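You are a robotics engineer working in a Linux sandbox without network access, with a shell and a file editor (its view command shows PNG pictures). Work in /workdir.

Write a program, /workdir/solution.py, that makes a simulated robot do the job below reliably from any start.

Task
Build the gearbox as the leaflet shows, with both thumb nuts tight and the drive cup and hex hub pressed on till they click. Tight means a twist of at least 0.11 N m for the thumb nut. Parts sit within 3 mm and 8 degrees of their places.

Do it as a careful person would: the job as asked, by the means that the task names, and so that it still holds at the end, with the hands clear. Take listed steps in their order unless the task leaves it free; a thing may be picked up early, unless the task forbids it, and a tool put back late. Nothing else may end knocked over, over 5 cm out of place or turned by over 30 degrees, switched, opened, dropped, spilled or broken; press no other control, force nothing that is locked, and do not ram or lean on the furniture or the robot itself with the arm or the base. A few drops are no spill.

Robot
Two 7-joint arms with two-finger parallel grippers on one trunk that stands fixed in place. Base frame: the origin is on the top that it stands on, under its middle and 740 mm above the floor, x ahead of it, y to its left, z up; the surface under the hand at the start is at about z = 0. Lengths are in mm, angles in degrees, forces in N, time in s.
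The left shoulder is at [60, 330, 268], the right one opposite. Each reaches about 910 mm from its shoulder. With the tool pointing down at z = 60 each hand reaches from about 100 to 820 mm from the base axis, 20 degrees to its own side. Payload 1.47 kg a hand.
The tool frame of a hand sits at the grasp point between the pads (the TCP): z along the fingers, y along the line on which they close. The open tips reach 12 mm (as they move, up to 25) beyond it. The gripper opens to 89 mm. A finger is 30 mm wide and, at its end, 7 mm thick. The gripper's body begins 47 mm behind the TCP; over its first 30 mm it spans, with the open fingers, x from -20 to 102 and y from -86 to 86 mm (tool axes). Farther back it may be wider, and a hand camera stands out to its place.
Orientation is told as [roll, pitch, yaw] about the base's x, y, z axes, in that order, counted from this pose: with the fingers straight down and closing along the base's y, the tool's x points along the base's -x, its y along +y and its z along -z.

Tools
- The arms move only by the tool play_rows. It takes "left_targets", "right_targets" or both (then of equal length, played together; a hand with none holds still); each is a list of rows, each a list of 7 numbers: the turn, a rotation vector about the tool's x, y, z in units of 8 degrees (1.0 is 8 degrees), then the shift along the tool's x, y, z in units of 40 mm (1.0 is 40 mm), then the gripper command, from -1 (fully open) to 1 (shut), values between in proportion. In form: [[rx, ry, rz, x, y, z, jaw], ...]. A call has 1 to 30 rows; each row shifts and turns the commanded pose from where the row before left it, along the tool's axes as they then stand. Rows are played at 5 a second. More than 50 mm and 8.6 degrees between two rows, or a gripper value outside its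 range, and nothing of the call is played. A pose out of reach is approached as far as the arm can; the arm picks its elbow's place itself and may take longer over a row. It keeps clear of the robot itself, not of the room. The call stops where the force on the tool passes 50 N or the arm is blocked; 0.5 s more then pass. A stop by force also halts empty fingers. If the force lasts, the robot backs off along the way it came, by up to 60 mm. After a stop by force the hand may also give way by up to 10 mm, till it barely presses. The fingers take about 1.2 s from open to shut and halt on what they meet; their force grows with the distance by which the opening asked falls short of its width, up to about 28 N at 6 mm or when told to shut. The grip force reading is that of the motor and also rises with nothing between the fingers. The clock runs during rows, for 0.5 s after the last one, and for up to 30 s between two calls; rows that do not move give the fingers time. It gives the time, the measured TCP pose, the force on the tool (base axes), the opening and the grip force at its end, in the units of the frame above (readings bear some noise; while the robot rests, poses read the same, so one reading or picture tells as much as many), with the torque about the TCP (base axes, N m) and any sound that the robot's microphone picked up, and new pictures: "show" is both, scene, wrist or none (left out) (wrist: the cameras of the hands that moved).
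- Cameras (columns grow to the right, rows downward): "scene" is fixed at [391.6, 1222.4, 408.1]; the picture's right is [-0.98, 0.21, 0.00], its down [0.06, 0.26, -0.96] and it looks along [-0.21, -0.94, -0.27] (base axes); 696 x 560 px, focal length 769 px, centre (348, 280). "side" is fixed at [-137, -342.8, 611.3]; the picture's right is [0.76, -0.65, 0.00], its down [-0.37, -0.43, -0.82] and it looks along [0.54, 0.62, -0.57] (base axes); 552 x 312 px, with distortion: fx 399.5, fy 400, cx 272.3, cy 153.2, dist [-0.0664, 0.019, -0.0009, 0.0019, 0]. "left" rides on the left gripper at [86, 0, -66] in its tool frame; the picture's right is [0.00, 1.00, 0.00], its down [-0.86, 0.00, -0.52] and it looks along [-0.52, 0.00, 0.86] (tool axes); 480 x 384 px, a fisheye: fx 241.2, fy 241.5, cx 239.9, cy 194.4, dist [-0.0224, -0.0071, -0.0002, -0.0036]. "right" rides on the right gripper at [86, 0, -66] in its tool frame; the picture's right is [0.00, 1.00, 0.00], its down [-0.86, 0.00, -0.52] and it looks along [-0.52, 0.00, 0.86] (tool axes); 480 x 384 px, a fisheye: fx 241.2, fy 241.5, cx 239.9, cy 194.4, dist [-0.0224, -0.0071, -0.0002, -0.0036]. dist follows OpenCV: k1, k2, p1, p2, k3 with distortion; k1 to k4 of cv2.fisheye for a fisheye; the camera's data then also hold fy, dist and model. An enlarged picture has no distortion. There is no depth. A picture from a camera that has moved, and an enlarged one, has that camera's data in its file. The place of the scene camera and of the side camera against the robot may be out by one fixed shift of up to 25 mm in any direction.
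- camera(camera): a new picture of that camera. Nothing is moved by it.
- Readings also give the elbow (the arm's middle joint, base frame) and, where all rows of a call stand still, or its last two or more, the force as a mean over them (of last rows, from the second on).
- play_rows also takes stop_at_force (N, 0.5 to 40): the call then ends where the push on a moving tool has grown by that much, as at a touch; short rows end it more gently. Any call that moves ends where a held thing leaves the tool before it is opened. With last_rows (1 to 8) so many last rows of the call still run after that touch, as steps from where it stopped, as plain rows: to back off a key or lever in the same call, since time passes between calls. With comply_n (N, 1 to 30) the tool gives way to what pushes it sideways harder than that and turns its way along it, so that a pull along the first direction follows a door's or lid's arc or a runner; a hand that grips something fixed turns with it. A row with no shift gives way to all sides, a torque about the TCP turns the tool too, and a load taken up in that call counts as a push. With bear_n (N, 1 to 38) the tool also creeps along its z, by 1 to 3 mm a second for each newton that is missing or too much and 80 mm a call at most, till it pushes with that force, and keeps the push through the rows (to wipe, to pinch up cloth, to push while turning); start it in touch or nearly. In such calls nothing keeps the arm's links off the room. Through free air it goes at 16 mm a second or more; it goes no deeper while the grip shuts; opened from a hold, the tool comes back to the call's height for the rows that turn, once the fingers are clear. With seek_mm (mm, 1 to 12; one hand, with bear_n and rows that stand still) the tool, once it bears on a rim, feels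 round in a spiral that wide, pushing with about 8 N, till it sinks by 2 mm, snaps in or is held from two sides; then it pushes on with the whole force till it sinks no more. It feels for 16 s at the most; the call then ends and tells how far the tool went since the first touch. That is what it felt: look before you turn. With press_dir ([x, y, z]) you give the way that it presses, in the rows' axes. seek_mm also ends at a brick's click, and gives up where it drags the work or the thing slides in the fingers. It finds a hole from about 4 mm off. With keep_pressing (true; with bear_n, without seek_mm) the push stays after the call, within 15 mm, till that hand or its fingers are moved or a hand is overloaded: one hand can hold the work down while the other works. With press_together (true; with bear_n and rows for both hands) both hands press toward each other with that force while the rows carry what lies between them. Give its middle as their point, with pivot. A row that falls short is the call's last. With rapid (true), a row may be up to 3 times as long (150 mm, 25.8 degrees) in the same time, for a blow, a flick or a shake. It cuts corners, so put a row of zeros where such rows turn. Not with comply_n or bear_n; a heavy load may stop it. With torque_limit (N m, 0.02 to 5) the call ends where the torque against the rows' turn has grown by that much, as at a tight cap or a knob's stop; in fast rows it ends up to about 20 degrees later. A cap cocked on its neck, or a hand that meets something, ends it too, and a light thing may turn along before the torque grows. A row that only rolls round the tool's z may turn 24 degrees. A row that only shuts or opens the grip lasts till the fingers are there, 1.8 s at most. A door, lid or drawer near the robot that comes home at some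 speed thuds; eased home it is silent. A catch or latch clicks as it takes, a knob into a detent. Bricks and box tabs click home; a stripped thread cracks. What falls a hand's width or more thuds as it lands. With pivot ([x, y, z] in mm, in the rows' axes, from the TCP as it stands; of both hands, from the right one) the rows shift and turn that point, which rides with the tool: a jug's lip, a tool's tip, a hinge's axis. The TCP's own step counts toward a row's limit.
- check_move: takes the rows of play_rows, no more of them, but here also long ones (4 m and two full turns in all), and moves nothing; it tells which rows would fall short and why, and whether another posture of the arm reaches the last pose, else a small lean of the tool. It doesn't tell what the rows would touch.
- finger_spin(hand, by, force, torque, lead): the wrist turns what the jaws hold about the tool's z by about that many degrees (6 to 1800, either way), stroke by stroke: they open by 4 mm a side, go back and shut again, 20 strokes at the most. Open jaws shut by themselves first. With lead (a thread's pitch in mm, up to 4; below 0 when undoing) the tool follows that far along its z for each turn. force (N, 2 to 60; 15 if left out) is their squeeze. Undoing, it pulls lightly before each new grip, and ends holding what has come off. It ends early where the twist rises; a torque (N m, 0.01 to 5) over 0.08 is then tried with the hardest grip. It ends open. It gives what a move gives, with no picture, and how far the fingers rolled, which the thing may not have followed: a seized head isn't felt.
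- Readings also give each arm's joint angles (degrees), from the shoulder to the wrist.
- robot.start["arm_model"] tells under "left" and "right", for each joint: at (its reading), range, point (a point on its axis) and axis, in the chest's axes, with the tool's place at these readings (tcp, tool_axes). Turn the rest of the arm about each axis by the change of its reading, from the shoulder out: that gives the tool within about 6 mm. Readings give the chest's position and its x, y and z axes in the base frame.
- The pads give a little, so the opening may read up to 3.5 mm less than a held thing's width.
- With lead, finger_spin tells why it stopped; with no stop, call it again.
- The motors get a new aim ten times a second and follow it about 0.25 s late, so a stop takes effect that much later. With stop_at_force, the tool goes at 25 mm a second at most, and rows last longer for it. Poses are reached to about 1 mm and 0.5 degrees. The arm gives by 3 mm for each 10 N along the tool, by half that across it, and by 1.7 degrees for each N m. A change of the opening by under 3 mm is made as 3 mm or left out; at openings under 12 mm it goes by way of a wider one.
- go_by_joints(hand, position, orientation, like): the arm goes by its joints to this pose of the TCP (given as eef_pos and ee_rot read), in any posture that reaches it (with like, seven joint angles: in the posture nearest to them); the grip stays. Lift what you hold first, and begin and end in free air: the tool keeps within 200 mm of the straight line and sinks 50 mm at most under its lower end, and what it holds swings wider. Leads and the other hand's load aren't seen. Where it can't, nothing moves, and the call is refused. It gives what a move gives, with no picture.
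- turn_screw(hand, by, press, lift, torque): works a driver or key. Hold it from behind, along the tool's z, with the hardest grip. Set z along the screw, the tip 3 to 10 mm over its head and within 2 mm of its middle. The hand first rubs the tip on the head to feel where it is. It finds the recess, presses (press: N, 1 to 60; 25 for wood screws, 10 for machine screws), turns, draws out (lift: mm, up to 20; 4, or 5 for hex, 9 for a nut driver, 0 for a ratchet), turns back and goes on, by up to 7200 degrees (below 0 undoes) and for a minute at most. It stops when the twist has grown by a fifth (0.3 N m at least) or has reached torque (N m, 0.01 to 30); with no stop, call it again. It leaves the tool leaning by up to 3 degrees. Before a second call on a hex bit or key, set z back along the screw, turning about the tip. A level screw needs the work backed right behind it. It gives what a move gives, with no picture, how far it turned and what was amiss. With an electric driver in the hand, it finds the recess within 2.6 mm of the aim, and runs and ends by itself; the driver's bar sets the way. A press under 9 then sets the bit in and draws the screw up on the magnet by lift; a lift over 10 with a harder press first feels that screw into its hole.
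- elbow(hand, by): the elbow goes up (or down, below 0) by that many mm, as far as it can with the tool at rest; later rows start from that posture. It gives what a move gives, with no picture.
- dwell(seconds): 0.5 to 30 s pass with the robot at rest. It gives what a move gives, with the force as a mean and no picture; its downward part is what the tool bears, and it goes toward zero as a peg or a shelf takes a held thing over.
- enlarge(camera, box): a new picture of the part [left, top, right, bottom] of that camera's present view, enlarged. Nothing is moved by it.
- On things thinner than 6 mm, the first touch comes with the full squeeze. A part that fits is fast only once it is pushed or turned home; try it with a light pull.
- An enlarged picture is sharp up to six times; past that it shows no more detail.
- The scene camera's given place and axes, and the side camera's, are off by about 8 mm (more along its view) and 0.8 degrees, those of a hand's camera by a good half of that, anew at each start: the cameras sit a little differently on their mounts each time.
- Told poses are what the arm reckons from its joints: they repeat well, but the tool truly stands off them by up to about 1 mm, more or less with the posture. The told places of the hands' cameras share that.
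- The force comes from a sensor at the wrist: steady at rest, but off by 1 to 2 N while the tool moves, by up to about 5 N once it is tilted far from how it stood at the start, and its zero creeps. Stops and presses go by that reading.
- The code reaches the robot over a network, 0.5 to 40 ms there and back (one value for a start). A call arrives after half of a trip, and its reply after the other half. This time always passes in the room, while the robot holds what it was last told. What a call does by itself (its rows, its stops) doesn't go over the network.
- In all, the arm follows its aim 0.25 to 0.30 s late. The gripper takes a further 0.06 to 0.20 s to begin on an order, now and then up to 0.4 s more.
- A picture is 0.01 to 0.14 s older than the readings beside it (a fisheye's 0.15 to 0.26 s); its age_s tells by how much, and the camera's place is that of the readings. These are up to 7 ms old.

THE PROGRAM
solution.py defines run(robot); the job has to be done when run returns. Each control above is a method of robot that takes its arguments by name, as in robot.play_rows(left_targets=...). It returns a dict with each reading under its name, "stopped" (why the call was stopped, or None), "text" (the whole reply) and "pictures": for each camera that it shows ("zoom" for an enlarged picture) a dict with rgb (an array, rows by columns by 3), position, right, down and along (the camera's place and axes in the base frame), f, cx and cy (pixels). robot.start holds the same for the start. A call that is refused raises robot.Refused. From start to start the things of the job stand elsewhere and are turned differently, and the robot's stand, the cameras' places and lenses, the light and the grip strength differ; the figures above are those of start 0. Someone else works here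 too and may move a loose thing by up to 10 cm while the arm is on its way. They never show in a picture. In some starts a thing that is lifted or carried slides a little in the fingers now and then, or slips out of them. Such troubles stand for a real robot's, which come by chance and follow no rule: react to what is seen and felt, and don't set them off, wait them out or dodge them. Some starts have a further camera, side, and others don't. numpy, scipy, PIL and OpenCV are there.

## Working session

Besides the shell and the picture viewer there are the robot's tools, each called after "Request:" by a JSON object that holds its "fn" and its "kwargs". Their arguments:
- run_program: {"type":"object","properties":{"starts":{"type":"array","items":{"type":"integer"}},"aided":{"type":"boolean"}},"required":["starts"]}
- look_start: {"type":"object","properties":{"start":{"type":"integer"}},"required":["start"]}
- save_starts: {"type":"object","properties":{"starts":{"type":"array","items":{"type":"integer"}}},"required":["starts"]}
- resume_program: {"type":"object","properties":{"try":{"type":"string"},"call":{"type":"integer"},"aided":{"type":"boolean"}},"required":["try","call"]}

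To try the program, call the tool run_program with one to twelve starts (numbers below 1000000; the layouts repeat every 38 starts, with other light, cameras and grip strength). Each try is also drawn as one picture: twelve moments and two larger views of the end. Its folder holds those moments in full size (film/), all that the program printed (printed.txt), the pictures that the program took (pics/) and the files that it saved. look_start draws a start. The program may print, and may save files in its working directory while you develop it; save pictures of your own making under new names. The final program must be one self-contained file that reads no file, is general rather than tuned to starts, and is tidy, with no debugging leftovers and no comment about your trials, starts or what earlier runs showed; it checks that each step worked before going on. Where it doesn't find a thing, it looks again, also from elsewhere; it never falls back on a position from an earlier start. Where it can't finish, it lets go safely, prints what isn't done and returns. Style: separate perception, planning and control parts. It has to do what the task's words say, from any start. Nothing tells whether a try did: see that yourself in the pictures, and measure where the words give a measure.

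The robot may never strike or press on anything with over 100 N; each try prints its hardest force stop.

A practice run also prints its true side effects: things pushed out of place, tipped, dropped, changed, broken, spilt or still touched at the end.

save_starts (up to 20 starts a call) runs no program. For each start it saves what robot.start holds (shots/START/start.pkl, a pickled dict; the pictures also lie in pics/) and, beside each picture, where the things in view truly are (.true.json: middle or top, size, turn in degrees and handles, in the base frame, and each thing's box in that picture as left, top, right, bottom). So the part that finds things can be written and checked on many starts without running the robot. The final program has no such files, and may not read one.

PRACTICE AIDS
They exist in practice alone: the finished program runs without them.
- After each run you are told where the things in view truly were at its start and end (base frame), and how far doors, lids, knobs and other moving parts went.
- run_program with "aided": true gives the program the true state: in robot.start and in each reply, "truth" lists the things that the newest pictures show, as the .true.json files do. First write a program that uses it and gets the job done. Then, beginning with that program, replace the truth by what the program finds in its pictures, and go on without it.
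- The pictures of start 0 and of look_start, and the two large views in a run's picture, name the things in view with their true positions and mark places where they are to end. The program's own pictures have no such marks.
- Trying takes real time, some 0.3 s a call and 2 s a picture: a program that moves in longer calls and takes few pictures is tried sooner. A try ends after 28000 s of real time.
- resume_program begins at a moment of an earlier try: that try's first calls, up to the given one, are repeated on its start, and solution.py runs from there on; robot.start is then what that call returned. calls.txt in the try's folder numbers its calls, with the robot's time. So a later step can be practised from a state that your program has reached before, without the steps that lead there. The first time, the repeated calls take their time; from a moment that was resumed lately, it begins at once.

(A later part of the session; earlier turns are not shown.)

```bash
cd /workdir && cat src/60_job.py
```

```text
# ======================================================================================
# The job
# ======================================================================================

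STRAIGHT_UP = (shift(z=LIFT),)
GROPES = ((), polygon(4, 1.3), polygon(6, 2.2))


class Job:
    """Builds the gearbox step by step. A step tells whether it is seen to be done, and is tried till it is."""

    def __init__(self, robot):
        self.bench = Bench()
        self.arms = {hand: Arm(robot, hand) for hand in HANDS}
        self.eyes = Eyes(robot, self.arms, self.bench)
        self.planner = Planner(self.arms, self.bench)
        self.lost_near = None
        self.steps = [("find the kit", self.survey), ("bring the base within both hands' reach", self.place_base)]
        for seat in SEATS:
            self.steps.append((f"fit the {seat.name}", partial(self.install, seat)))
            if seat in NUTS:
                self.steps.append((f"tighten the {seat.name}", partial(self.tighten, seat)))
            if seat in CAPS:
                self.steps.append((f"press the {seat.name} home", partial(self.press, seat)))

    def run(self):
        while self.steps and self.attempt(*self.steps[0]):
            del self.steps[0]
        self.attempt("take the hands away", self.withdraw)
        print("Not done: " + "; ".join(name for name, _ in self.steps) if self.steps else "The gearbox is built.")

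    def attempt(self, name, step):
        """Tries a step till it has worked, and learns from each try that has not."""
        self.planner.forgive()
        for _ in range(14):
            try:
                self.free_hands()
                if step():
                    return True
            except Failed as failure:
                print(f"{name}: {failure}")
                self.lost_near = failure.near if isinstance(failure, Lost) else None
                if isinstance(failure, Balked):
                    self.planner.shun(failure.hand, failure.tool, failure.joints)
        return False

    # ---- getting about ----

    def go(self, hand, posture, alone=True):
        if alone:
            self.park(other_hand(hand))
        if not is_near(self.arms[hand].tool, posture.tool, 1.5, 1):
            route = self.planner.route(hand, posture)
            if not route:
                raise Balked(f"there is no free route for the {hand} arm", hand, posture.tool)
            self.arms[hand].follow(route)

    def park(self, hand):
        self.go(hand, self.planner.parking(hand), alone=False)

    def free_hands(self):
        """Lets go of whatever a step that went wrong has left in the hands, and lifts them."""
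        for arm in sorted(self.arms.values(), key=lambda arm: -arm.tool[2, 3]):
            if arm.way_out:
                if not arm.load:
                    arm.set_fingers(max(arm.opening, min(arm.width + 7, OPEN), 16))
                arm.back_out()
            if arm.load:
                self.set_down(arm)

    def withdraw(self):
        for hand in HANDS:
            self.park(hand)
        return True

    # ---- finding things ----

    def survey(self):
        for arm in sorted(self.arms.values(), key=lambda arm: abs(arm.tool[1, 3])):
            if not self.bench.base:
                arm.move(shift(z=max(0, 370 - arm.tool[2, 3])) @ arm.tool, step=20, settle=True)
                self.go(arm.hand, self.planner.overview(arm.hand), alone=False)
        for hand in HANDS:
            if not self.bench.base:
                self.eyes.find_leaflets(hand)
        for hand in HANDS:
            self.eyes.search(hand, [BASE])
        self.find(BASE)
        for hand in sorted(HANDS, key=lambda hand: -self.planner.base_distance(hand)):
            if self.planner.base_distance(hand) < 620:
                self.calibrate(hand)
        if not self.eyes.corrections:
            raise Failed("neither camera gets near the base")
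        for hand in sorted(self.eyes.corrections, key=self.planner.base_distance):
            if any(map(self.bench.missing, KINDS)):
                self.go(hand, self.planner.overview(hand))
                self.eyes.find_leaflets(hand)
                self.eyes.search(hand, KINDS, least=CERTAIN)
        self.bench.note_span()
        self.look_round(KINDS, 6)
        return True

    def calibrate(self, hand):
        """Works out how the hand's camera sits on its mount, from three views of the base."""
        sightings, eyes = [], []
        for reach in (270, 185, 225, 250, 205):
            _, posture = self.planner.lookout([hand], self.bench.heart(self.bench.base), reach, eyes)
            if posture and len(sightings) < 3:
                self.go(hand, posture)
                eyes.append(self.arms[hand].eye)
                sightings += filter(None, [self.eyes.sight_base(hand)])
        if len(sightings) >= 2:
            self.eyes.calibrate(hand, sightings)
            self.planner.hands = list(self.eyes.corrections)
        elif len(eyes) >= 3:
            self.bench.things.remove(self.bench.base)
            raise Failed("the base is not where it was seen")

    def find(self, kind):
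        """Makes sure that the place of a part of this kind is known."""
        self.look_round([kind], 14)
        if not self.bench.all(kind):
            raise Failed(f"the {kind.name} is nowhere to be seen")

    def look_round(self, kinds, most):
        """Looks for what is missing of these kinds from one place after another."""
        hands = [arm.hand for arm in self.arms.values() if arm.load] or self.planner.hands
        eyes = []
        for count, (target, reach) in enumerate(self.planner.search_targets(self.lost_near)[:most]):
            if not any(map(self.bench.missing, kinds)):
                break
            hand, posture = self.planner.lookout(hands, target, reach, eyes)
            if posture:
                self.go(hand, posture)
                eyes.append(self.arms[hand].eye)
                self.eyes.search(hand, kinds, askew=count > 0 and len(kinds) == 1)
                if self.bench.span:
                    self.bench.note_span()

    # ---- carrying parts ----

    def take(self, kind, choose):
        """Takes a part of this kind in the way that choose picks, after a close look; gives the arm."""
        self.find(kind)
        things, seen_by = self.bench.all(kind), []
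        for _ in range(6):
            transfer = (seen_by and choose(things, seen_by[-1:])) or choose(things, self.planner.hands)
            if not transfer:
                if things == self.bench.all(kind):
                    self.free(things[0])
                raise Lost(f"the {kind.name} was hemmed in", self.bench.heart(things[0]))
            arm, things = self.arms[transfer.take.hand], [transfer.thing]
            if seen_by[-1:] == [arm.hand] and is_near(arm.tool, transfer.take.above.tool, 25, 20):
                break
            arm.set_fingers(transfer.take.opening)
            self.go(arm.hand, transfer.take.above)
            if seen_by[-2:] == [arm.hand] * 2:
                break
            self.examine(arm.hand, transfer.thing)
            seen_by.append(arm.hand)
        else:
            raise Failed(f"the {kind.name} looks different each time")
        self.close_on(transfer.take, transfer.hold.width, f"the {kind.name}")
        hold = replace(transfer.hold, tool=transfer.hold.tool @ inverse(transfer.take.at.tool) @ arm.tool)
        arm.load = Load(kind, self.bench.model(kind), hold)
        self.bench.things.remove(transfer.thing)
        arm.back_out()
        return arm

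    def examine(self, hand, thing):
        for rack in self.bench.near(thing, RACK_DEPTHS):
            self.eyes.check_rack(hand, rack)
        self.eyes.check(hand, thing)

    def free(self, thing):
        """Has another look at a part that the fingers cannot get round, and then makes room round it."""
        before = thing.pose
        hand, posture = self.planner.lookout(self.planner.hands, self.bench.heart(thing), 200,
                                             [arm.eye for arm in self.arms.values()])
        if posture:
            self.go(hand, posture)
            self.examine(hand, thing)
        if distance(before[:3, 3], thing.pose[:3, 3]) > 3:
            return
        if not any(map(self.shove, [thing] + self.bench.near(thing, (COVER, BASE)))):
            raise Failed(f"neither hand can get at the {thing.kind.name}")

    def shove(self, thing):
        """Slides a thing away from its neighbours with the shut fingers, and tells whether there was a way."""
        stop, push = self.planner.shove(thing)
        if stop:
            arm = self.arms[stop.hand]
            arm.set_fingers(0)
            self.go(arm.hand, stop.above)
            if arm.enter(stop):
                back = pose(-6 * unit(push[:3, 3]))
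                arm.way_out = [back, shift(z=LIFT) @ back]
                arm.move(push @ stop.at.tool, step=5, stop_at_force=6)
                thing.pose = back @ arm.tool @ inverse(stop.at.tool) @ thing.pose
            arm.back_out()
            self.eyes.check(arm.hand, thing)
        return bool(stop)

    def close_on(self, stop, width, what):
        """Comes down to a stop and shuts the fingers on something of this width."""
        arm = self.arms[stop.hand]
        arm.set_fingers(stop.opening)
        if not arm.enter(stop):
            raise Balked(f"the fingers met something on the way to {what}", stop.hand, stop.at.tool)
        arm.set_fingers(0)
        if not arm.grips(width):
            raise Balked(f"the fingers shut to {arm.width} mm on {what}", stop.hand, stop.at.tool)

    def check_load(self, arm):
        """Measures how the part lies in the fingers."""
        seen = self.eyes.check_load(arm.hand)
        if seen is None:
            raise Failed(f"the {arm.load.kind.name} does not show in the fingers")
        arm.load.hold = replace(arm.load.hold, tool=inverse(seen) @ arm.tool)

    def let_go(self, arm, opening):
        arm.load, arm.way_out = None, STRAIGHT_UP
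        arm.set_fingers(opening)
        arm.back_out()

    def set_down(self, arm, goals=NO_POSES):
        """Sets the part in the hand down, on its way to these poses."""
        load = arm.load
        stop = self.planner.way_down(arm.hand, load, goals)
        self.go(arm.hand, stop.above)
        arm.move(stop.above.tool, shift(z=8) @ stop.at.tool, step=5, stop_at_force=4)
        arm.feel(shift(z=-2) @ stop.at.tool, 3)
        self.bench.things.append(Thing(load.kind, arm.tool @ inverse(load.hold.tool)))
        self.let_go(arm, stop.opening)

    def place_base(self):
        """Makes sure that the base stands where both hands can work on it and both cameras have seen it."""
        self.find(BASE)
        if not self.planner.suits(self.bench.base.pose):
            self.move_base()
            return False
        for hand in set(HANDS) - set(self.eyes.corrections):
            self.calibrate(hand)
        return len(self.eyes.corrections) == len(HANDS)

    def move_base(self):
        places = self.planner.better_places()
        arm = self.take(BASE, partial(self.planner.way_to, places))
        self.set_down(arm, places)
        self.eyes.check(arm.hand, self.bench.base)
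        for hand in (arm.hand, other_hand(arm.hand)):
            self.calibrate(hand)

    # ---- fitting parts ----

    def install(self, seat):
        """Brings a part to its seat; where one grip will not do, sets it down on the way."""
        self.find(BASE)
        if seat in self.bench.built:
            return self.inspect(seat)
        self.find(seat.kind)
        if self.bench.adopt(seat):
            return self.inspect(seat)
        if not self.planner.can_fit(seat, self.bench.base.pose):
            self.move_base()
            return False
        arm = self.take(seat.kind, partial(self.planner.way_to, self.planner.seat_goals(seat)))
        for asides in GROPES:
            stop = self.line_up(arm, seat)
            if not stop or (len(asides) and seat.kind.count > 1 and self.eyes.finds_in(arm.hand, seat)):
                break
            if self.lower(arm, seat, stop, asides):
                self.bench.build(seat, seat.home)
                self.let_go(arm, stop.opening)
                return self.inspect(seat, arm.hand)
            print(f"the {seat.name} did not go in")
            self.planner.shun(arm.hand, stop.at.tool)
            arm.move(stop.above.tool, step=20, settle=True)
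        self.set_down(arm, self.planner.seat_goals(seat))
        return False

    def line_up(self, arm, seat):
        """Measures the part and its seat from close above; gives the stop, or None if there is none."""
        def plan():
            return self.planner.nearest(self.planner.leaves(arm.hand, arm.load.hold, self.planner.seat_goals(seat)))

        stop = plan()
        for _ in range(4):
            if not stop:
                break
            self.go(arm.hand, self.planner.vantage(stop, 70 * (seat is LID)))
            self.check_load(arm)
            try:
                self.eyes.check(arm.hand, self.bench.base)
            except Lost as lost:
                self.lost_near = lost.near
                self.find(BASE)
                stop = plan()
                continue
            earlier, stop = stop, plan()
            if stop and is_near(earlier.above.tool, stop.above.tool, 20, 16):
                return stop
        return None

    def lower(self, arm, seat, stop, asides):
        """Lowers the part into its seat, or else this far beside it; tells whether it went in far enough."""
        def tool_at(height, aside=(0, 0)):
            return shift(*aside, height - seat.release) @ stop.at.tool

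        if not is_near(arm.tool, stop.above.tool, 20, 16):
            arm.move(stop.above.tool, step=20)
        arm.move(stop.above.tool, tool_at(seat.meet + 3), step=5, stop_at_force=min(seat.force, 6))
        free = arm.push
        for aside in ((0, 0), *asides):
            if any(aside):
                arm.move(tool_at(seat.meet + 3, aside), step=5)
            for harder in (0, 2, 4)[:2 if any(aside) else 3]:
                arm.feel(tool_at(seat.lowest, aside), seat.force + harder)
                if arm.tool[2, 3] < tool_at(seat.enough)[2, 3]:
                    if seat in CAPS:
                        arm.ease(free)
                    return True
        return False

    def inspect(self, seat, hand=None):
        """Looks whether the part stands in its seat, if need be from other sides."""
        eyes = []
        for _ in range(3):
            if not hand:
                hand, posture = self.planner.lookout(HANDS, self.bench.seat_heart(seat), 190, eyes)
                if not posture:
                    break
                self.go(hand, posture)
            self.eyes.check(hand, self.bench.base)
            height = self.eyes.seated_height(hand, seat)
            if height is not None and height < seat.highest:
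                if seat in NUTS + CAPS:
                    self.bench.build(seat, height)
                return True
            eyes.append(self.arms[hand].eye)
            hand = None
        self.bench.build(seat, None)
        raise Lost(f"the {seat.name} does not stand in its place", self.bench.heart(self.bench.base))

    # ---- the thumb nuts ----

    def tighten(self, seat):
        """One hand holds the gearbox by its other end while the other turns the nut down."""
        self.find(BASE)
        if seat not in self.bench.built:
            self.install(seat)
            return False
        plan = self.planner.tightening(seat, self.bench.base.pose, self.bench.built)
        if not plan:
            self.move_base()
            return False
        holder, spinner = self.arms[plan.holder.hand], self.arms[plan.spinner.hand]
        before = self.bench.base.pose
        holder.set_fingers(plan.holder.opening)
        self.go(holder.hand, plan.holder.above)
        self.eyes.check(holder.hand, self.bench.base)
        if not is_near(before, self.bench.base.pose, 4, 3):
            return False
        self.close_on(carried(plan.holder, before, self.bench.base.pose), plan.width, "the gearbox")
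        spinner.set_fingers(NUT_OPENING)
        self.go(spinner.hand, plan.spinner.above, alone=False)
        self.eyes.check(spinner.hand, self.bench.base)
        start = plan.spinner.at.tool.copy()
        start[:2, 3] = apply(self.bench.base.pose, (seat.x, 0, NUT_GRIP_HEIGHT))[:2]
        stop = replace(plan.spinner, at=Posture(start, plan.spinner.at.joints),
                       above=Posture(shift(z=LIFT) @ start, plan.spinner.above.joints))
        self.run_down(stop, plan.arc)
        self.bench.build(seat, NUT_SEATED)
        self.let_go(spinner, NUT_OPENING)
        self.park(spinner.hand)
        self.let_go(holder, plan.holder.opening)
        return self.inspect(seat, holder.hand) and self.bench.built[seat] < NUT_SEATED + 1.5

    def run_down(self, stop, arc):
        """Turns a nut in quick strokes till it bears, and then slowly till it is tight."""
        arm = self.arms[stop.hand]
        self.close_on(stop, NUT_WIDTH, "the thumb nut")
        for _ in range(int(3600 / arc)):
            if arm.stroke(arc, NUT_OPENING, torque_limit=0.1) and self.nip_up(stop, arc):
                return
            if not arm.grips(NUT_WIDTH):
                raise Failed(f"the fingers shut to {arm.width} mm on the thumb nut")
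        raise Failed("the nut turns on and on")

    def nip_up(self, stop, arc):
        """Turns a nut by small steps till it has twice resisted enough; gives up if it still runs freely."""
        arm, twists = self.arms[stop.hand], []
        for surplus in (1.28, 1.2, 1.12):
            zero = self.grip_anew(stop, arc)
            for _ in range(7):
                arm.play(rolls(8, 4.1) + [STILL])
                twists.append(arm.twist - zero)
                if sum(twist >= surplus * NUT_TWIST for twist in twists) >= 2:
                    return True
            if max(twists) < 0.4 * NUT_TWIST:
                self.grip_anew(stop, arc)
                return False
        raise Failed(f"the fingers slip on the nut at {max(twists):.2f} N m")

    def grip_anew(self, stop, arc):
        """Goes back to the start of a stroke and grips the nut; gives the twist that the empty hand reads."""
        arm = self.arms[stop.hand]
        arm.set_fingers(NUT_OPENING)
        zero = arm.twist
        turned = wrap(heading((inverse(stop.at.tool) @ arm.aim)[:, 0]) - arc / 2) + arc / 2
        arm.play(rolls(-turned, 23.9))
        arm.move(stop.at.tool)
        zero = (zero + arm.twist) / 2
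        arm.set_fingers(0)
        return zero

    # ---- the drive cup and the hex hub ----

    def press(self, seat):
        """Presses a cap down its shaft with the shut fingertips, till it clicks."""
        self.find(BASE)
        if seat not in self.bench.built:
            self.install(seat)
            return False
        stop = self.planner.pressing(seat)
        arm = self.arms[stop.hand]
        arm.set_fingers(0)
        self.go(arm.hand, stop.above)
        self.eyes.check(arm.hand, self.bench.base)
        stop = self.planner.pressing(seat)
        if stop.hand != arm.hand or not is_near(arm.tool, stop.above.tool, 20, 16):
            return False
        snaps, arm.way_out = arm.snaps, STRAIGHT_UP
        if not arm.move(stop.above.tool, shift(z=15) @ stop.at.tool, step=5, stop_at_force=4):
            arm.feel(shift(z=-1) @ stop.at.tool, 4)
        for force in (15, 25, 35):
            if arm.snaps == snaps:
                arm.bear(force)
        foot = arm.tool[2, 3] - tip_reach(0) - seat.kind.shape.hull[:, 2].max()
        arm.let_up()
        arm.set_fingers(40)
        self.bench.build(seat, max(foot, CAP_PRESSED))
        return self.inspect(seat, arm.hand) and abs(foot - CAP_PRESSED) < 2.2


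def carried(stop, before, now):
    """The stop, moved along with a thing that has gone from one pose to another."""
    motion = now @ inverse(before)
    return replace(stop, at=Posture(motion @ stop.at.tool, stop.at.joints),
                   above=Posture(motion @ stop.above.tool, stop.above.joints))


def run(robot):
    Job(robot).run()
```

```bash
cd /workdir && grep -h "REFUSED" runs/04*/log.txt runs/03*/log.txt | sed -E 's/([0-9]\.[0-9])[0-9]+/\1/g' | cut -c1-260; sed -n 1,260p src/40_plan.py
```

```text
[ 413   933s] REFUSED go_by_joints {'hand': 'left', 'position': [397.6, -73.3, 146.1], 'orientation': [0.2, 59.9, 60.1], 'like': [29.0, 21.4, 0.0, 117.1, 68.3, 68.6, -134.5]} it found no way there; nothing moved
[ 445  1022s] REFUSED go_by_joints {'hand': 'left', 'position': [271.9, 25.3, 103.3], 'orientation': [-0.0, 59.9, -119.9], 'like': [77.9, 26.8, 0.0, 114.4, -35.4, 90.5, 155.2]} it found no way there; nothing moved
[ 520  1269s] REFUSED go_by_joints {'hand': 'left', 'position': [335.9, 18.9, 107.7], 'orientation': [-0.3, 27.9, -179.9], 'like': [54.2, -4.5, 0.0, 148.7, -52.1, 29.0, 99.2]} it found no way there; nothing moved
[ 571  1388s] REFUSED go_by_joints {'hand': 'left', 'position': [428.7, -41.2, 146.6], 'orientation': [0.1, 59.8, 120.0], 'like': [30.4, 19.8, 0.0, 148.7, -33.8, -50.2, 7.3]} it found no way there; nothing moved
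[ 572  1389s] REFUSED go_by_joints {'hand': 'left', 'position': [356.7, 37.3, 104.8], 'orientation': [0.0, 60.1, 44.9], 'like': [18.8, 22.2, 0.0, 122.5, 52.3, 79.3, -148.3]} it found no way there; nothing moved
[ 472  1055s] REFUSED go_by_joints {'hand': 'right', 'position': [334.1, 204.4, 148.3], 'orientation': [-1.2, 60.5, -106.3], 'like': [52.3, 27.2, 0.0, 134.0, -29.1, -43.8, 11.0]} it found no way there; nothing moved
# ======================================================================================
# Planning: holds, postures and routes
# ======================================================================================

LIFT = 75.0
MOST_TILT = 61.0
DROPS = (0.0, 5.0, 11.0)
CORNERS = (0, -12, 12)
NUT_GRIP_HEIGHT, NUT_OPENING = 55.0, 22.0
NO_POSES = np.empty((0, 4, 4))
SPINS = np.array([turn("z", angle) for angle in range(0, 360, 15)])


@dataclass(frozen=True, eq=False)
class Hold:
    """How a part lies in the hand: the tool's pose in the part's frame, and the width gripped."""
    tool: np.ndarray
    width: float
    cost: float = 0.0


@dataclass(eq=False)
class Posture:
    tool: np.ndarray
    joints: np.ndarray


@dataclass(eq=False)
class Stop:
    """Where a hand works on a part, with the posture above from which it comes, at the last straight down."""
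    hand: str
    at: Posture
    above: Posture
    opening: float
    cost: float
    straight: float

    @property
    def way_in(self):
        return self.above.tool, shift(z=min(self.straight, LIFT / 2)) @ self.at.tool, self.at.tool

    @property
    def way_out(self):
        """The shifts by which the hand leaves again."""
        return [tool @ inverse(self.at.tool) for tool in self.way_in[1::-1]]


@dataclass(eq=False)
class Transfer:
    thing: Thing
    hold: Hold
    take: Stop
    cost: float


@dataclass(eq=False)
class Tightening:
    """One hand holds the gearbox; the other rolls through an arc, starting at its stop."""
    holder: Stop
    width: float
    spinner: Stop
    arc: float
    cost: float


def other_hand(hand):
    return HANDS[hand == HANDS[0]]


def upright_tool(shoulder, bearing, radius, height):
    """The tool pointing down at this bearing and radius from a shoulder, with its camera outward."""
    return shift(*shoulder[:2], height) @ turn("z", bearing) @ shift(radius) @ leaning(180)


def pad_pose(width, tilt, corner, yaw=0.0):
    """The tool's pose when a point near the end of its pads lies at the origin."""
    return leaning(yaw, tilt) @ shift(-corner, 0, 4 - tip_reach(width))


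@cache
def holds_of(kind):
    """The ways to grip a part firmly, without a finger or the hand's body running into it."""
    holds = []
    tilts = range(-165, 181, 15) if kind.round else range(-60, 61, 15)
    for section, tilt, corner in itertools.product(kind.sections, tilts, CORNERS):
        axis = upright_line((section.x, 0), section.foot, section.top, 0.25)[:, :3]
        for (rank, height), yaw in itertools.product(enumerate(section.heights), section.yaws):
            tool = shift(section.x, 0, height) @ pad_pose(section.width, tilt, corner, yaw)
            x, _, z = apply(inverse(tool), axis).T
            within = tip_reach(section.width) - z
            touch = 0.25 * np.sum((np.abs(x) <= PAD_HALF_WIDTH) & (within >= 0) & (within <= PAD_LENGTH))
            if touch >= 3.5:
                on_edge = corner != 0 and abs(wrap(tilt, 180)) < 30
                holds.append(Hold(tool, section.width, section.cost + 0.25 * rank + on_edge + 2 / touch))
    if kind in (CUP, HUB, NUT, BEARING):
        length = kind.shape.hull[:, 2].max()
        holds += [Hold(shift(z=length / 2) @ turn("y", 90) @ pad_pose(length, tilt, corner, yaw), length, 1.5)
                  for tilt, corner, yaw in itertools.product(range(-60, 31, 15), CORNERS, (90, 270))]
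    return [hold for hold in holds if hold_room(kind, hold) > -0.7]


def hold_room(kind, hold):
    """The least gap between a part and the hand that holds it, however a round part is spun."""
    balls = hand_balls(hold.width).at(SPINS[:4 if kind.round else 1] @ hold.tool)
    return (kind.plain.gap(balls.centres) - balls.radii).min()


def turns_of(kind, where, step=12):
    """The poses that a part at this pose cannot be told from, as far as gripping it goes.

    Of a part that lies or leans, they are so many spins apart; by default the fingers close on the level.
    """
    if not kind.round:
        return where[None]
    axis = where[:3, 2]
    if abs(axis[2]) > 0.98:
        level = np.diag([1.0, np.sign(axis[2]), np.sign(axis[2])])
        return pose(where[:3, 3], turn_onto(level[2], axis) @ level) @ SPINS
    across = unit(np.cross(UP, axis))
    return pose(where[:3, 3], np.column_stack([np.cross(across, axis), across, axis])) @ SPINS[::step]


def slid(way, length):
    """Shifts at close steps along a straight way."""
    return np.array([pose(each * way) for each in np.linspace(0, length, int(length / 3) + 2)])


def lifted(tools, lift, straight):
    """The tools raised by lift. Above the height straight they also draw back from where they point."""
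    moved = tools.copy()
    moved[:, :3, 3] += lift * UP - 1.1 * max(lift - straight, 0) * unit(tools[:, :3, 2] * (1, 1, 0))
    return moved


def leans_of(tools):
    return np.degrees(np.arccos(np.clip(-tools[:, 2, 2], -1, 1)))


def lean_cost(leans):
    return (leans / 45) ** 2 + np.clip((leans - 5) / 25, 0, 0.4)


def ranked_holds(kind, starts, goals):
    """The holds with which the tool stays upright enough at both ends, each with its least cost."""
    ranked = []
    for hold in holds_of(kind):
        leans = np.array([leans_of(poses @ hold.tool).min(initial=180) for poses in (starts, goals)])
        if leans.max() <= MOST_TILT:
            ranked.append((hold.cost + lean_cost(leans).sum(), hold))
    return sorted(ranked, key=lambda entry: entry[0])


def leeway(balls, obstacles, most=12):
    """For each placing of the balls: how many margins they keep from the top and each obstacle."""
    gaps = [balls.centres[..., 2]]
    for obstacle in obstacles:
        gaps.append(obstacle.gap(balls.centres, balls.radii + most * balls.margins))
    return np.array([((gap - balls.radii) / balls.margins).min(axis=-1) for gap in gaps])


def crowding(leeways):
    """The cost of coming this near to things; infinite where a margin is not kept."""
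    return np.where(leeways.min(axis=0) >= 1, np.sum(1 / np.clip(leeways, 1, 12) - 1 / 12, axis=0), np.inf)


def effort(joints, goal):
    return float(np.abs((goal - joints) * (1, 1, 1, 1, 0.6, 0.6, 0.4)).max()) / 150


def cheapest(options):
    return min(options, key=lambda option: option.cost, default=None)


class Planner:
    """Finds postures and routes that keep the arms clear of the bench's things and of each other."""

    def __init__(self, arms, bench):
        self.arms, self.bench = arms, bench
        self.hands = list(HANDS)
        self.forgive()

    # ---- the room ----

    def fixtures(self):
        """What does not move, with the room round each arm's stand that the robot itself keeps out of."""
        stands = [each for arm in self.arms.values() for each in (arm.kinematics.stand, arm.kinematics.guard)]
        return self.bench.furniture() + self.bench.unknown() + stands

    def obstacles(self, hand, *without):
        """What is in this hand's way once the other is parked."""
        other = other_hand(hand)
        parked = self.parking(other)
        return (self.fixtures() + self.bench.loose(*without)
                + [self.arms[other].kinematics.body(parked.joints, parked.tool, OPEN)])

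    def arm_leeway(self, hand, joints, balls, obstacles):
        """The leeway of the forearm, and that of the hand's balls from their own upper arm."""
        kinematics = self.arms[hand].kinematics
        upper, fore = kinematics.links(joints)
        apart = np.linalg.norm(balls.centres[:, :, None] - upper.centres[:, None], axis=3)
        own = (apart - LINK_RADIUS - balls.radii[:, None]).min(axis=(1, 2)) / 5
        barred = [np.linalg.norm(fore.centres[:, 0] - wrist, axis=1) / 25 for wrist in self.barred[hand]]
        return np.vstack([leeway(fore, [each for each in obstacles if each is not kinematics.stand]), own, *barred])

    def postures(self, hand, tools, balls, obstacles, seeds=None):
        """The joint angles for these tool poses, and their costs."""
        kinematics = self.arms[hand].kinematics
        joints, solved = kinematics.solve(tools, seeds)
        placed = balls.at(tools)
        cost = (crowding(leeway(placed, obstacles)) + crowding(self.arm_leeway(hand, joints, placed, obstacles))
                + 8 / (np.abs(kinematics.slack(joints)) + 10) + np.maximum(20 - np.abs(joints[:, 5]), 0) / 10
                + np.minimum(np.abs(joints[:, 2]) / 5, 2)
                + np.maximum(np.abs(joints[:, 0]) - 65, 0) / 10)
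        offs = np.abs(tools[:, None] - np.reshape(self.shunned[hand], (-1, 4, 4))) / (0.4, 0.4, 0.4, 25)
        near, same = ((offs.max(axis=(2, 3)) < share).sum(axis=1) for share in (1, 0.35))
        return joints, np.where(solved & (same < 2), cost + 3 * near, np.inf)

    def shun(self, hand, tool, refused=None):
        """Makes later plans avoid a pose, and keep the wrist from where these refused joints would have it."""
        if refused is None:
            self.shunned[hand].append(tool)
        else:
            self.barred[hand].append(self.arms[hand].kinematics.links(refused)[1].centres[0, 0])

    def forgive(self):
        self.shunned, self.barred = ({hand: [] for hand in HANDS} for _ in range(2))

    def parking(self, hand):
        """A posture high up and to the arm's own side, where it is out of the other's way."""
        shoulder = self.arms[hand].kinematics.shoulder
        tools = np.array([upright_tool(shoulder, bearing * np.sign(shoulder[1]), 330, 350)
                          for bearing in (60, 40, 20, 0, -15)])
        joints, cost = self.postures(hand, tools, hand_balls(OPEN), self.fixtures())
        best = np.argmax(np.r_[np.isfinite(cost[:-1]), True])
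        return Posture(tools[best], joints[best])

    # ---- looking ----

    def overview(self, hand):
        """A posture from which the camera sees the bench in front of its arm, up to the leaflets."""
        kinematics = self.arms[hand].kinematics
        side = np.sign(kinematics.shoulder[1])
        kit = self.bench.heart(self.bench.base)[1] * side if self.bench.base else 290
        tool = shift(400, side * np.clip(kit, 60, 290), 370) @ leaning(180)
        return Posture(tool, kinematics.solve(tool[None])[0][0])

    def base_distance(self, hand):
        return distance(self.bench.base.pose[:2, 3], self.arms[hand].kinematics.shoulder[:2])

    def search_targets(self, near):
        """Points at which to look for a missing part, each with the distance to look from."""
        low, high = self.bench.span or (-300, 300)
        ys = np.linspace(low + 40, high - 40, int(max(high - low, 0) / 260) + 2)
        grid = [np.array([x, y, 0.0]) for x in (140, 400) for y in ys]
        if near is None:
            return [(point, reach) for reach in (400, 330, 440) for point in grid]
        grid.sort(key=lambda point: distance(point, near))
        return ([(near * (1, 1, 0), reach) for reach in (290, 230, 400)]
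                + [(point, reach) for reach in (400, 330) for point in grid])
```

```bash
cd /workdir && cat src/17_body.py
```

```text
# ======================================================================================
# The robot's body
# ======================================================================================

OPEN = 88.8
LINK_RADIUS, SHOULDER_ROOM = 62.0, 34.0
JOINT_MARGINS = (10, 10, 10, 3, 10, 10, 8)
PAD_HALF_WIDTH, PAD_LENGTH = 15.0, 36.0
FINGER = Shape([Column(box(16, 3.5), 0, 42, at=(0, 3.5)), Column(box(8, 3.5), 8.5, 50, at=(0, 10)),
                Column(box(15, 10), 39, 72, at=(0, 14))])
PALM = Shape([Column(box(38, 42), -110, -46)])
TRUNK = [Obstacle(Shape([Column(55, 0, 85)]), slack=3), Obstacle(Block((-105, -35, 80), (62, 35, 120)), slack=3),
         Obstacle(Block((-200, -35, 120), (25, 35, 700)), slack=3)]
ARM_STAND = Shape([Column(63, 0, 9), Column(48, 9, 160), Column(66, 160, 330), Column(box(32, 24), 9, 75, at=(-70, 0))])
STAND_GUARD = Balls(np.array([[16.0, 0.0, 75.0]]), np.array([77.0]), None)


def tip_reach(width):
    """How far the fingertips stand beyond the TCP at this opening."""
    return np.sqrt(55.0 ** 2 - (width / 2 - 8.9) ** 2) - 30.04


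def hand_shapes(tool, width):
    """The palm and both fingers, each as a shape with its pose."""
    finger = shift(0, -width / 2, tip_reach(width)) @ turn("x", 180)
    return [(PALM, tool)] + [(FINGER, tool @ turn("z", side) @ finger) for side in (0, 180)]


@cache
def hand_balls(opening, closing_to=None):
    """Balls that fill the hand, in the tool's frame, with the tips as far out as they will come."""
    tip, pad = tip_reach(opening if closing_to is None else closing_to), opening / 2
    finger = ([(x, pad + y, tip - 1, 1, 1) for x in (-14, 14) for y in (1, 6)]
              + [(x, pad + 3.5, tip - z, 3.5, 1) for x in (-11.5, -4, 4, 11.5) for z in (3.5, 11, 22, 36)]
              + [(x, pad + 9.5, tip - z, 4, 1) for x in (-4, 4) for z in (12.5, 22, 32)]
              + [(0, pad + 12, tip - 52, 17, 2), (0, 37 + 0.33 * opening, -45, 20, 4),
                 (0, 22, -72, 30, 4), (0, 16, -105, 38, 5), (0, 16, -135, 38, 5)])
    camera = [(92, 0, -68, 22, 5), (70, 0, -95, 10, 5), (50, 0, -120, 10, 5)]
    wrist = [(-46, 0, -95, 24, 5), (0, 0, -170, 45, 8), (0, 0, -210, 45, 8), (0, 0, -247, 45, 8)]
    rows = np.vstack([finger, np.multiply(finger, (1, -1, 1, 1, 1)), camera, wrist])
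    return Balls(rows[:, :3], rows[:, 3], rows[:, 4])


class Kinematics:
    """Forward and inverse kinematics of one arm, for many postures at once."""

    def __init__(self, model, chest):
        self.zero = np.array(model["at"], float)
        self.low, self.high = np.array(model["range"], float).T + np.outer((1, -1), JOINT_MARGINS)
        self.points = np.array(model["point"], float) + chest
        self.axes = unit(model["axis"])
        tool_axes = Rotation.from_matrix(np.array(model["tool_axes"]).T).as_matrix()
        self.tool = pose(np.array(model["tcp"]) + chest, tool_axes)
        self.shoulder = self.points[0]
        self.sense = np.sign(self.axes[0, 2])
        self.skew = np.array([np.cross(np.eye(3), axis) for axis in self.axes])
        self.stand = Obstacle(ARM_STAND, shift(*self.shoulder[:2]), 2.0)
        self.guard = Obstacle(STAND_GUARD, self.stand.pose)

    def forward(self, joints):
        """Gives the tool's poses, and each joint's point and axis."""
        change = np.radians(np.atleast_2d(joints) - self.zero)
        count = len(change)
        rotation, offset = np.tile(np.eye(3), (count, 1, 1)), np.zeros((count, 3))
        points, axes = np.empty((count, 7, 3)), np.empty((count, 7, 3))
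        for i, skew in enumerate(self.skew):
            points[:, i] = rotation @ self.points[i] + offset
            axes[:, i] = rotation @ self.axes[i]
            angle = change[:, i, None, None]
            rotation = rotation @ (np.eye(3) + np.sin(angle) * skew + (1 - np.cos(angle)) * (skew @ skew))
            offset = points[:, i] - rotation @ self.points[i]
        motion = np.tile(np.eye(4), (count, 1, 1))
        motion[:, :3, :3], motion[:, :3, 3] = rotation, offset
        return motion @ self.tool, points, axes

    def solve(self, tools, seeds=None):
        """Joint angles for these tool poses, and which of them are well within the arm's range.

        The elbow stays as in the seeds, or upright, unless the last joint would pass its end.
        """
        joints, solved = self.converge(tools, self.elbow_up(tools) if seeds is None else seeds, 2)
        wrists = joints[:, 6] if seeds is None else np.array(seeds)[:, 6]
        for swivel, side in itertools.product((0, 60, -60), (1, -1)):
            cramped = np.flatnonzero(~solved & (np.abs(joints[:, 6]) > self.high[6]))
            if len(cramped):
                swung = joints[cramped] + (-swivel, 0, swivel, 0, 0, 0, 0)
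                swung[:, 6] = side * np.sign(wrists[cramped]) * (self.high[6] - 1)
                swung, better = self.converge(tools[cramped], swung, 6)
                joints[cramped[better]], solved[cramped[better]] = swung[better], True
        return joints, solved

    def converge(self, tools, seeds, fixed):
        """Newton's method from these seeds, with one joint held still."""
        joints = np.array(seeds, float)
        free, lever = np.delete(np.arange(7), fixed), 200.0
        miss = np.full(len(joints), np.inf)
        busy = np.arange(len(joints))
        for _ in range(20):
            if not len(busy):
                break
            now, points, axes = self.forward(joints[busy])
            twist = Rotation.from_matrix(tools[busy, :3, :3] @ now[:, :3, :3].transpose(0, 2, 1)).as_rotvec()
            error = np.c_[tools[busy, :3, 3] - now[:, :3, 3], lever * twist]
            miss[busy] = np.linalg.norm(error, axis=1)
            jacobian = np.concatenate([np.cross(axes, now[:, None, :3, 3] - points), lever * axes], axis=2)[:, free]
            normal = jacobian @ jacobian.transpose(0, 2, 1) + 25.0 * np.eye(6)
            step = np.degrees(np.linalg.solve(normal, jacobian @ error[..., None])[..., 0])
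            joints[busy[:, None], free] += step / np.maximum(1, np.abs(step).max(axis=1, keepdims=True) / 35)
            busy = busy[miss[busy] > 0.2]
        joints[:, ::2] = wrap(joints[:, ::2])
        stretch = np.linalg.norm(self.forward(joints)[1][:, 5] - self.shoulder, axis=1)
        fold = joints[:, 3] + np.minimum(np.abs(joints[:, 4]), 45) / 11
        easy = (self.slack(joints) > 0) & (stretch < 635) & (fold < self.high[3]) & (np.abs(joints[:, 2]) < 110)
        return joints, (miss < 1.0) & easy

    def elbow_up(self, tools):
        """Postures from which to solve for these tool poses."""
        wrist = tools[:, :3, 3] - 247 * tools[:, :3, 2] - self.shoulder
        bearing = np.degrees(np.arctan2(wrist[:, 1], wrist[:, 0]))
        yaw = np.degrees(np.arctan2(-tools[:, 0, 1], tools[:, 1, 1]))
        joints = np.tile([0.0, 10.0, 0.0, 115.0, 0.0, 55.0, 0.0], (len(tools), 1))
        joints[:, 0] = self.sense * bearing
        joints[:, 6] = wrap(self.sense * (bearing - yaw) - 180)
        return joints

    def slack(self, joints):
        """How far the joint that is nearest to the end of its safe range stands from it."""
        return np.minimum(joints - self.low, self.high - joints).min(axis=-1)

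    def links(self, joints):
        """Balls that fill the upper arm, and balls that fill the forearm with the elbow."""
        _, points, axes = self.forward(joints)
        upper = [points[:, 0] + back * self.sense * axes[:, 2] for back in (0, 100, 200)]
        fore = [points[:, 5] - back * self.sense * axes[:, 4] for back in (0, 70, 140, 210, 280)]
        return (Balls(np.stack(upper, axis=1), np.array([100.0, 70, 65]), np.full(3, 10.0)),
                Balls(np.stack(fore + [points[:, 3]], axis=1), np.array([60.0, 50, 50, 50, 55, 80]),
                      np.full(6, 10.0)))

    def body(self, joints, tool, width):
        """The whole arm with its hand, as an obstacle, with the room that the robot keeps round its shoulder."""
        upper, fore = self.links(joints)
        upper = Balls(upper.centres, upper.radii + SHOULDER_ROOM, upper.margins)
        return Obstacle(upper + fore + hand_balls(round(width)).at(tool[None]))
```

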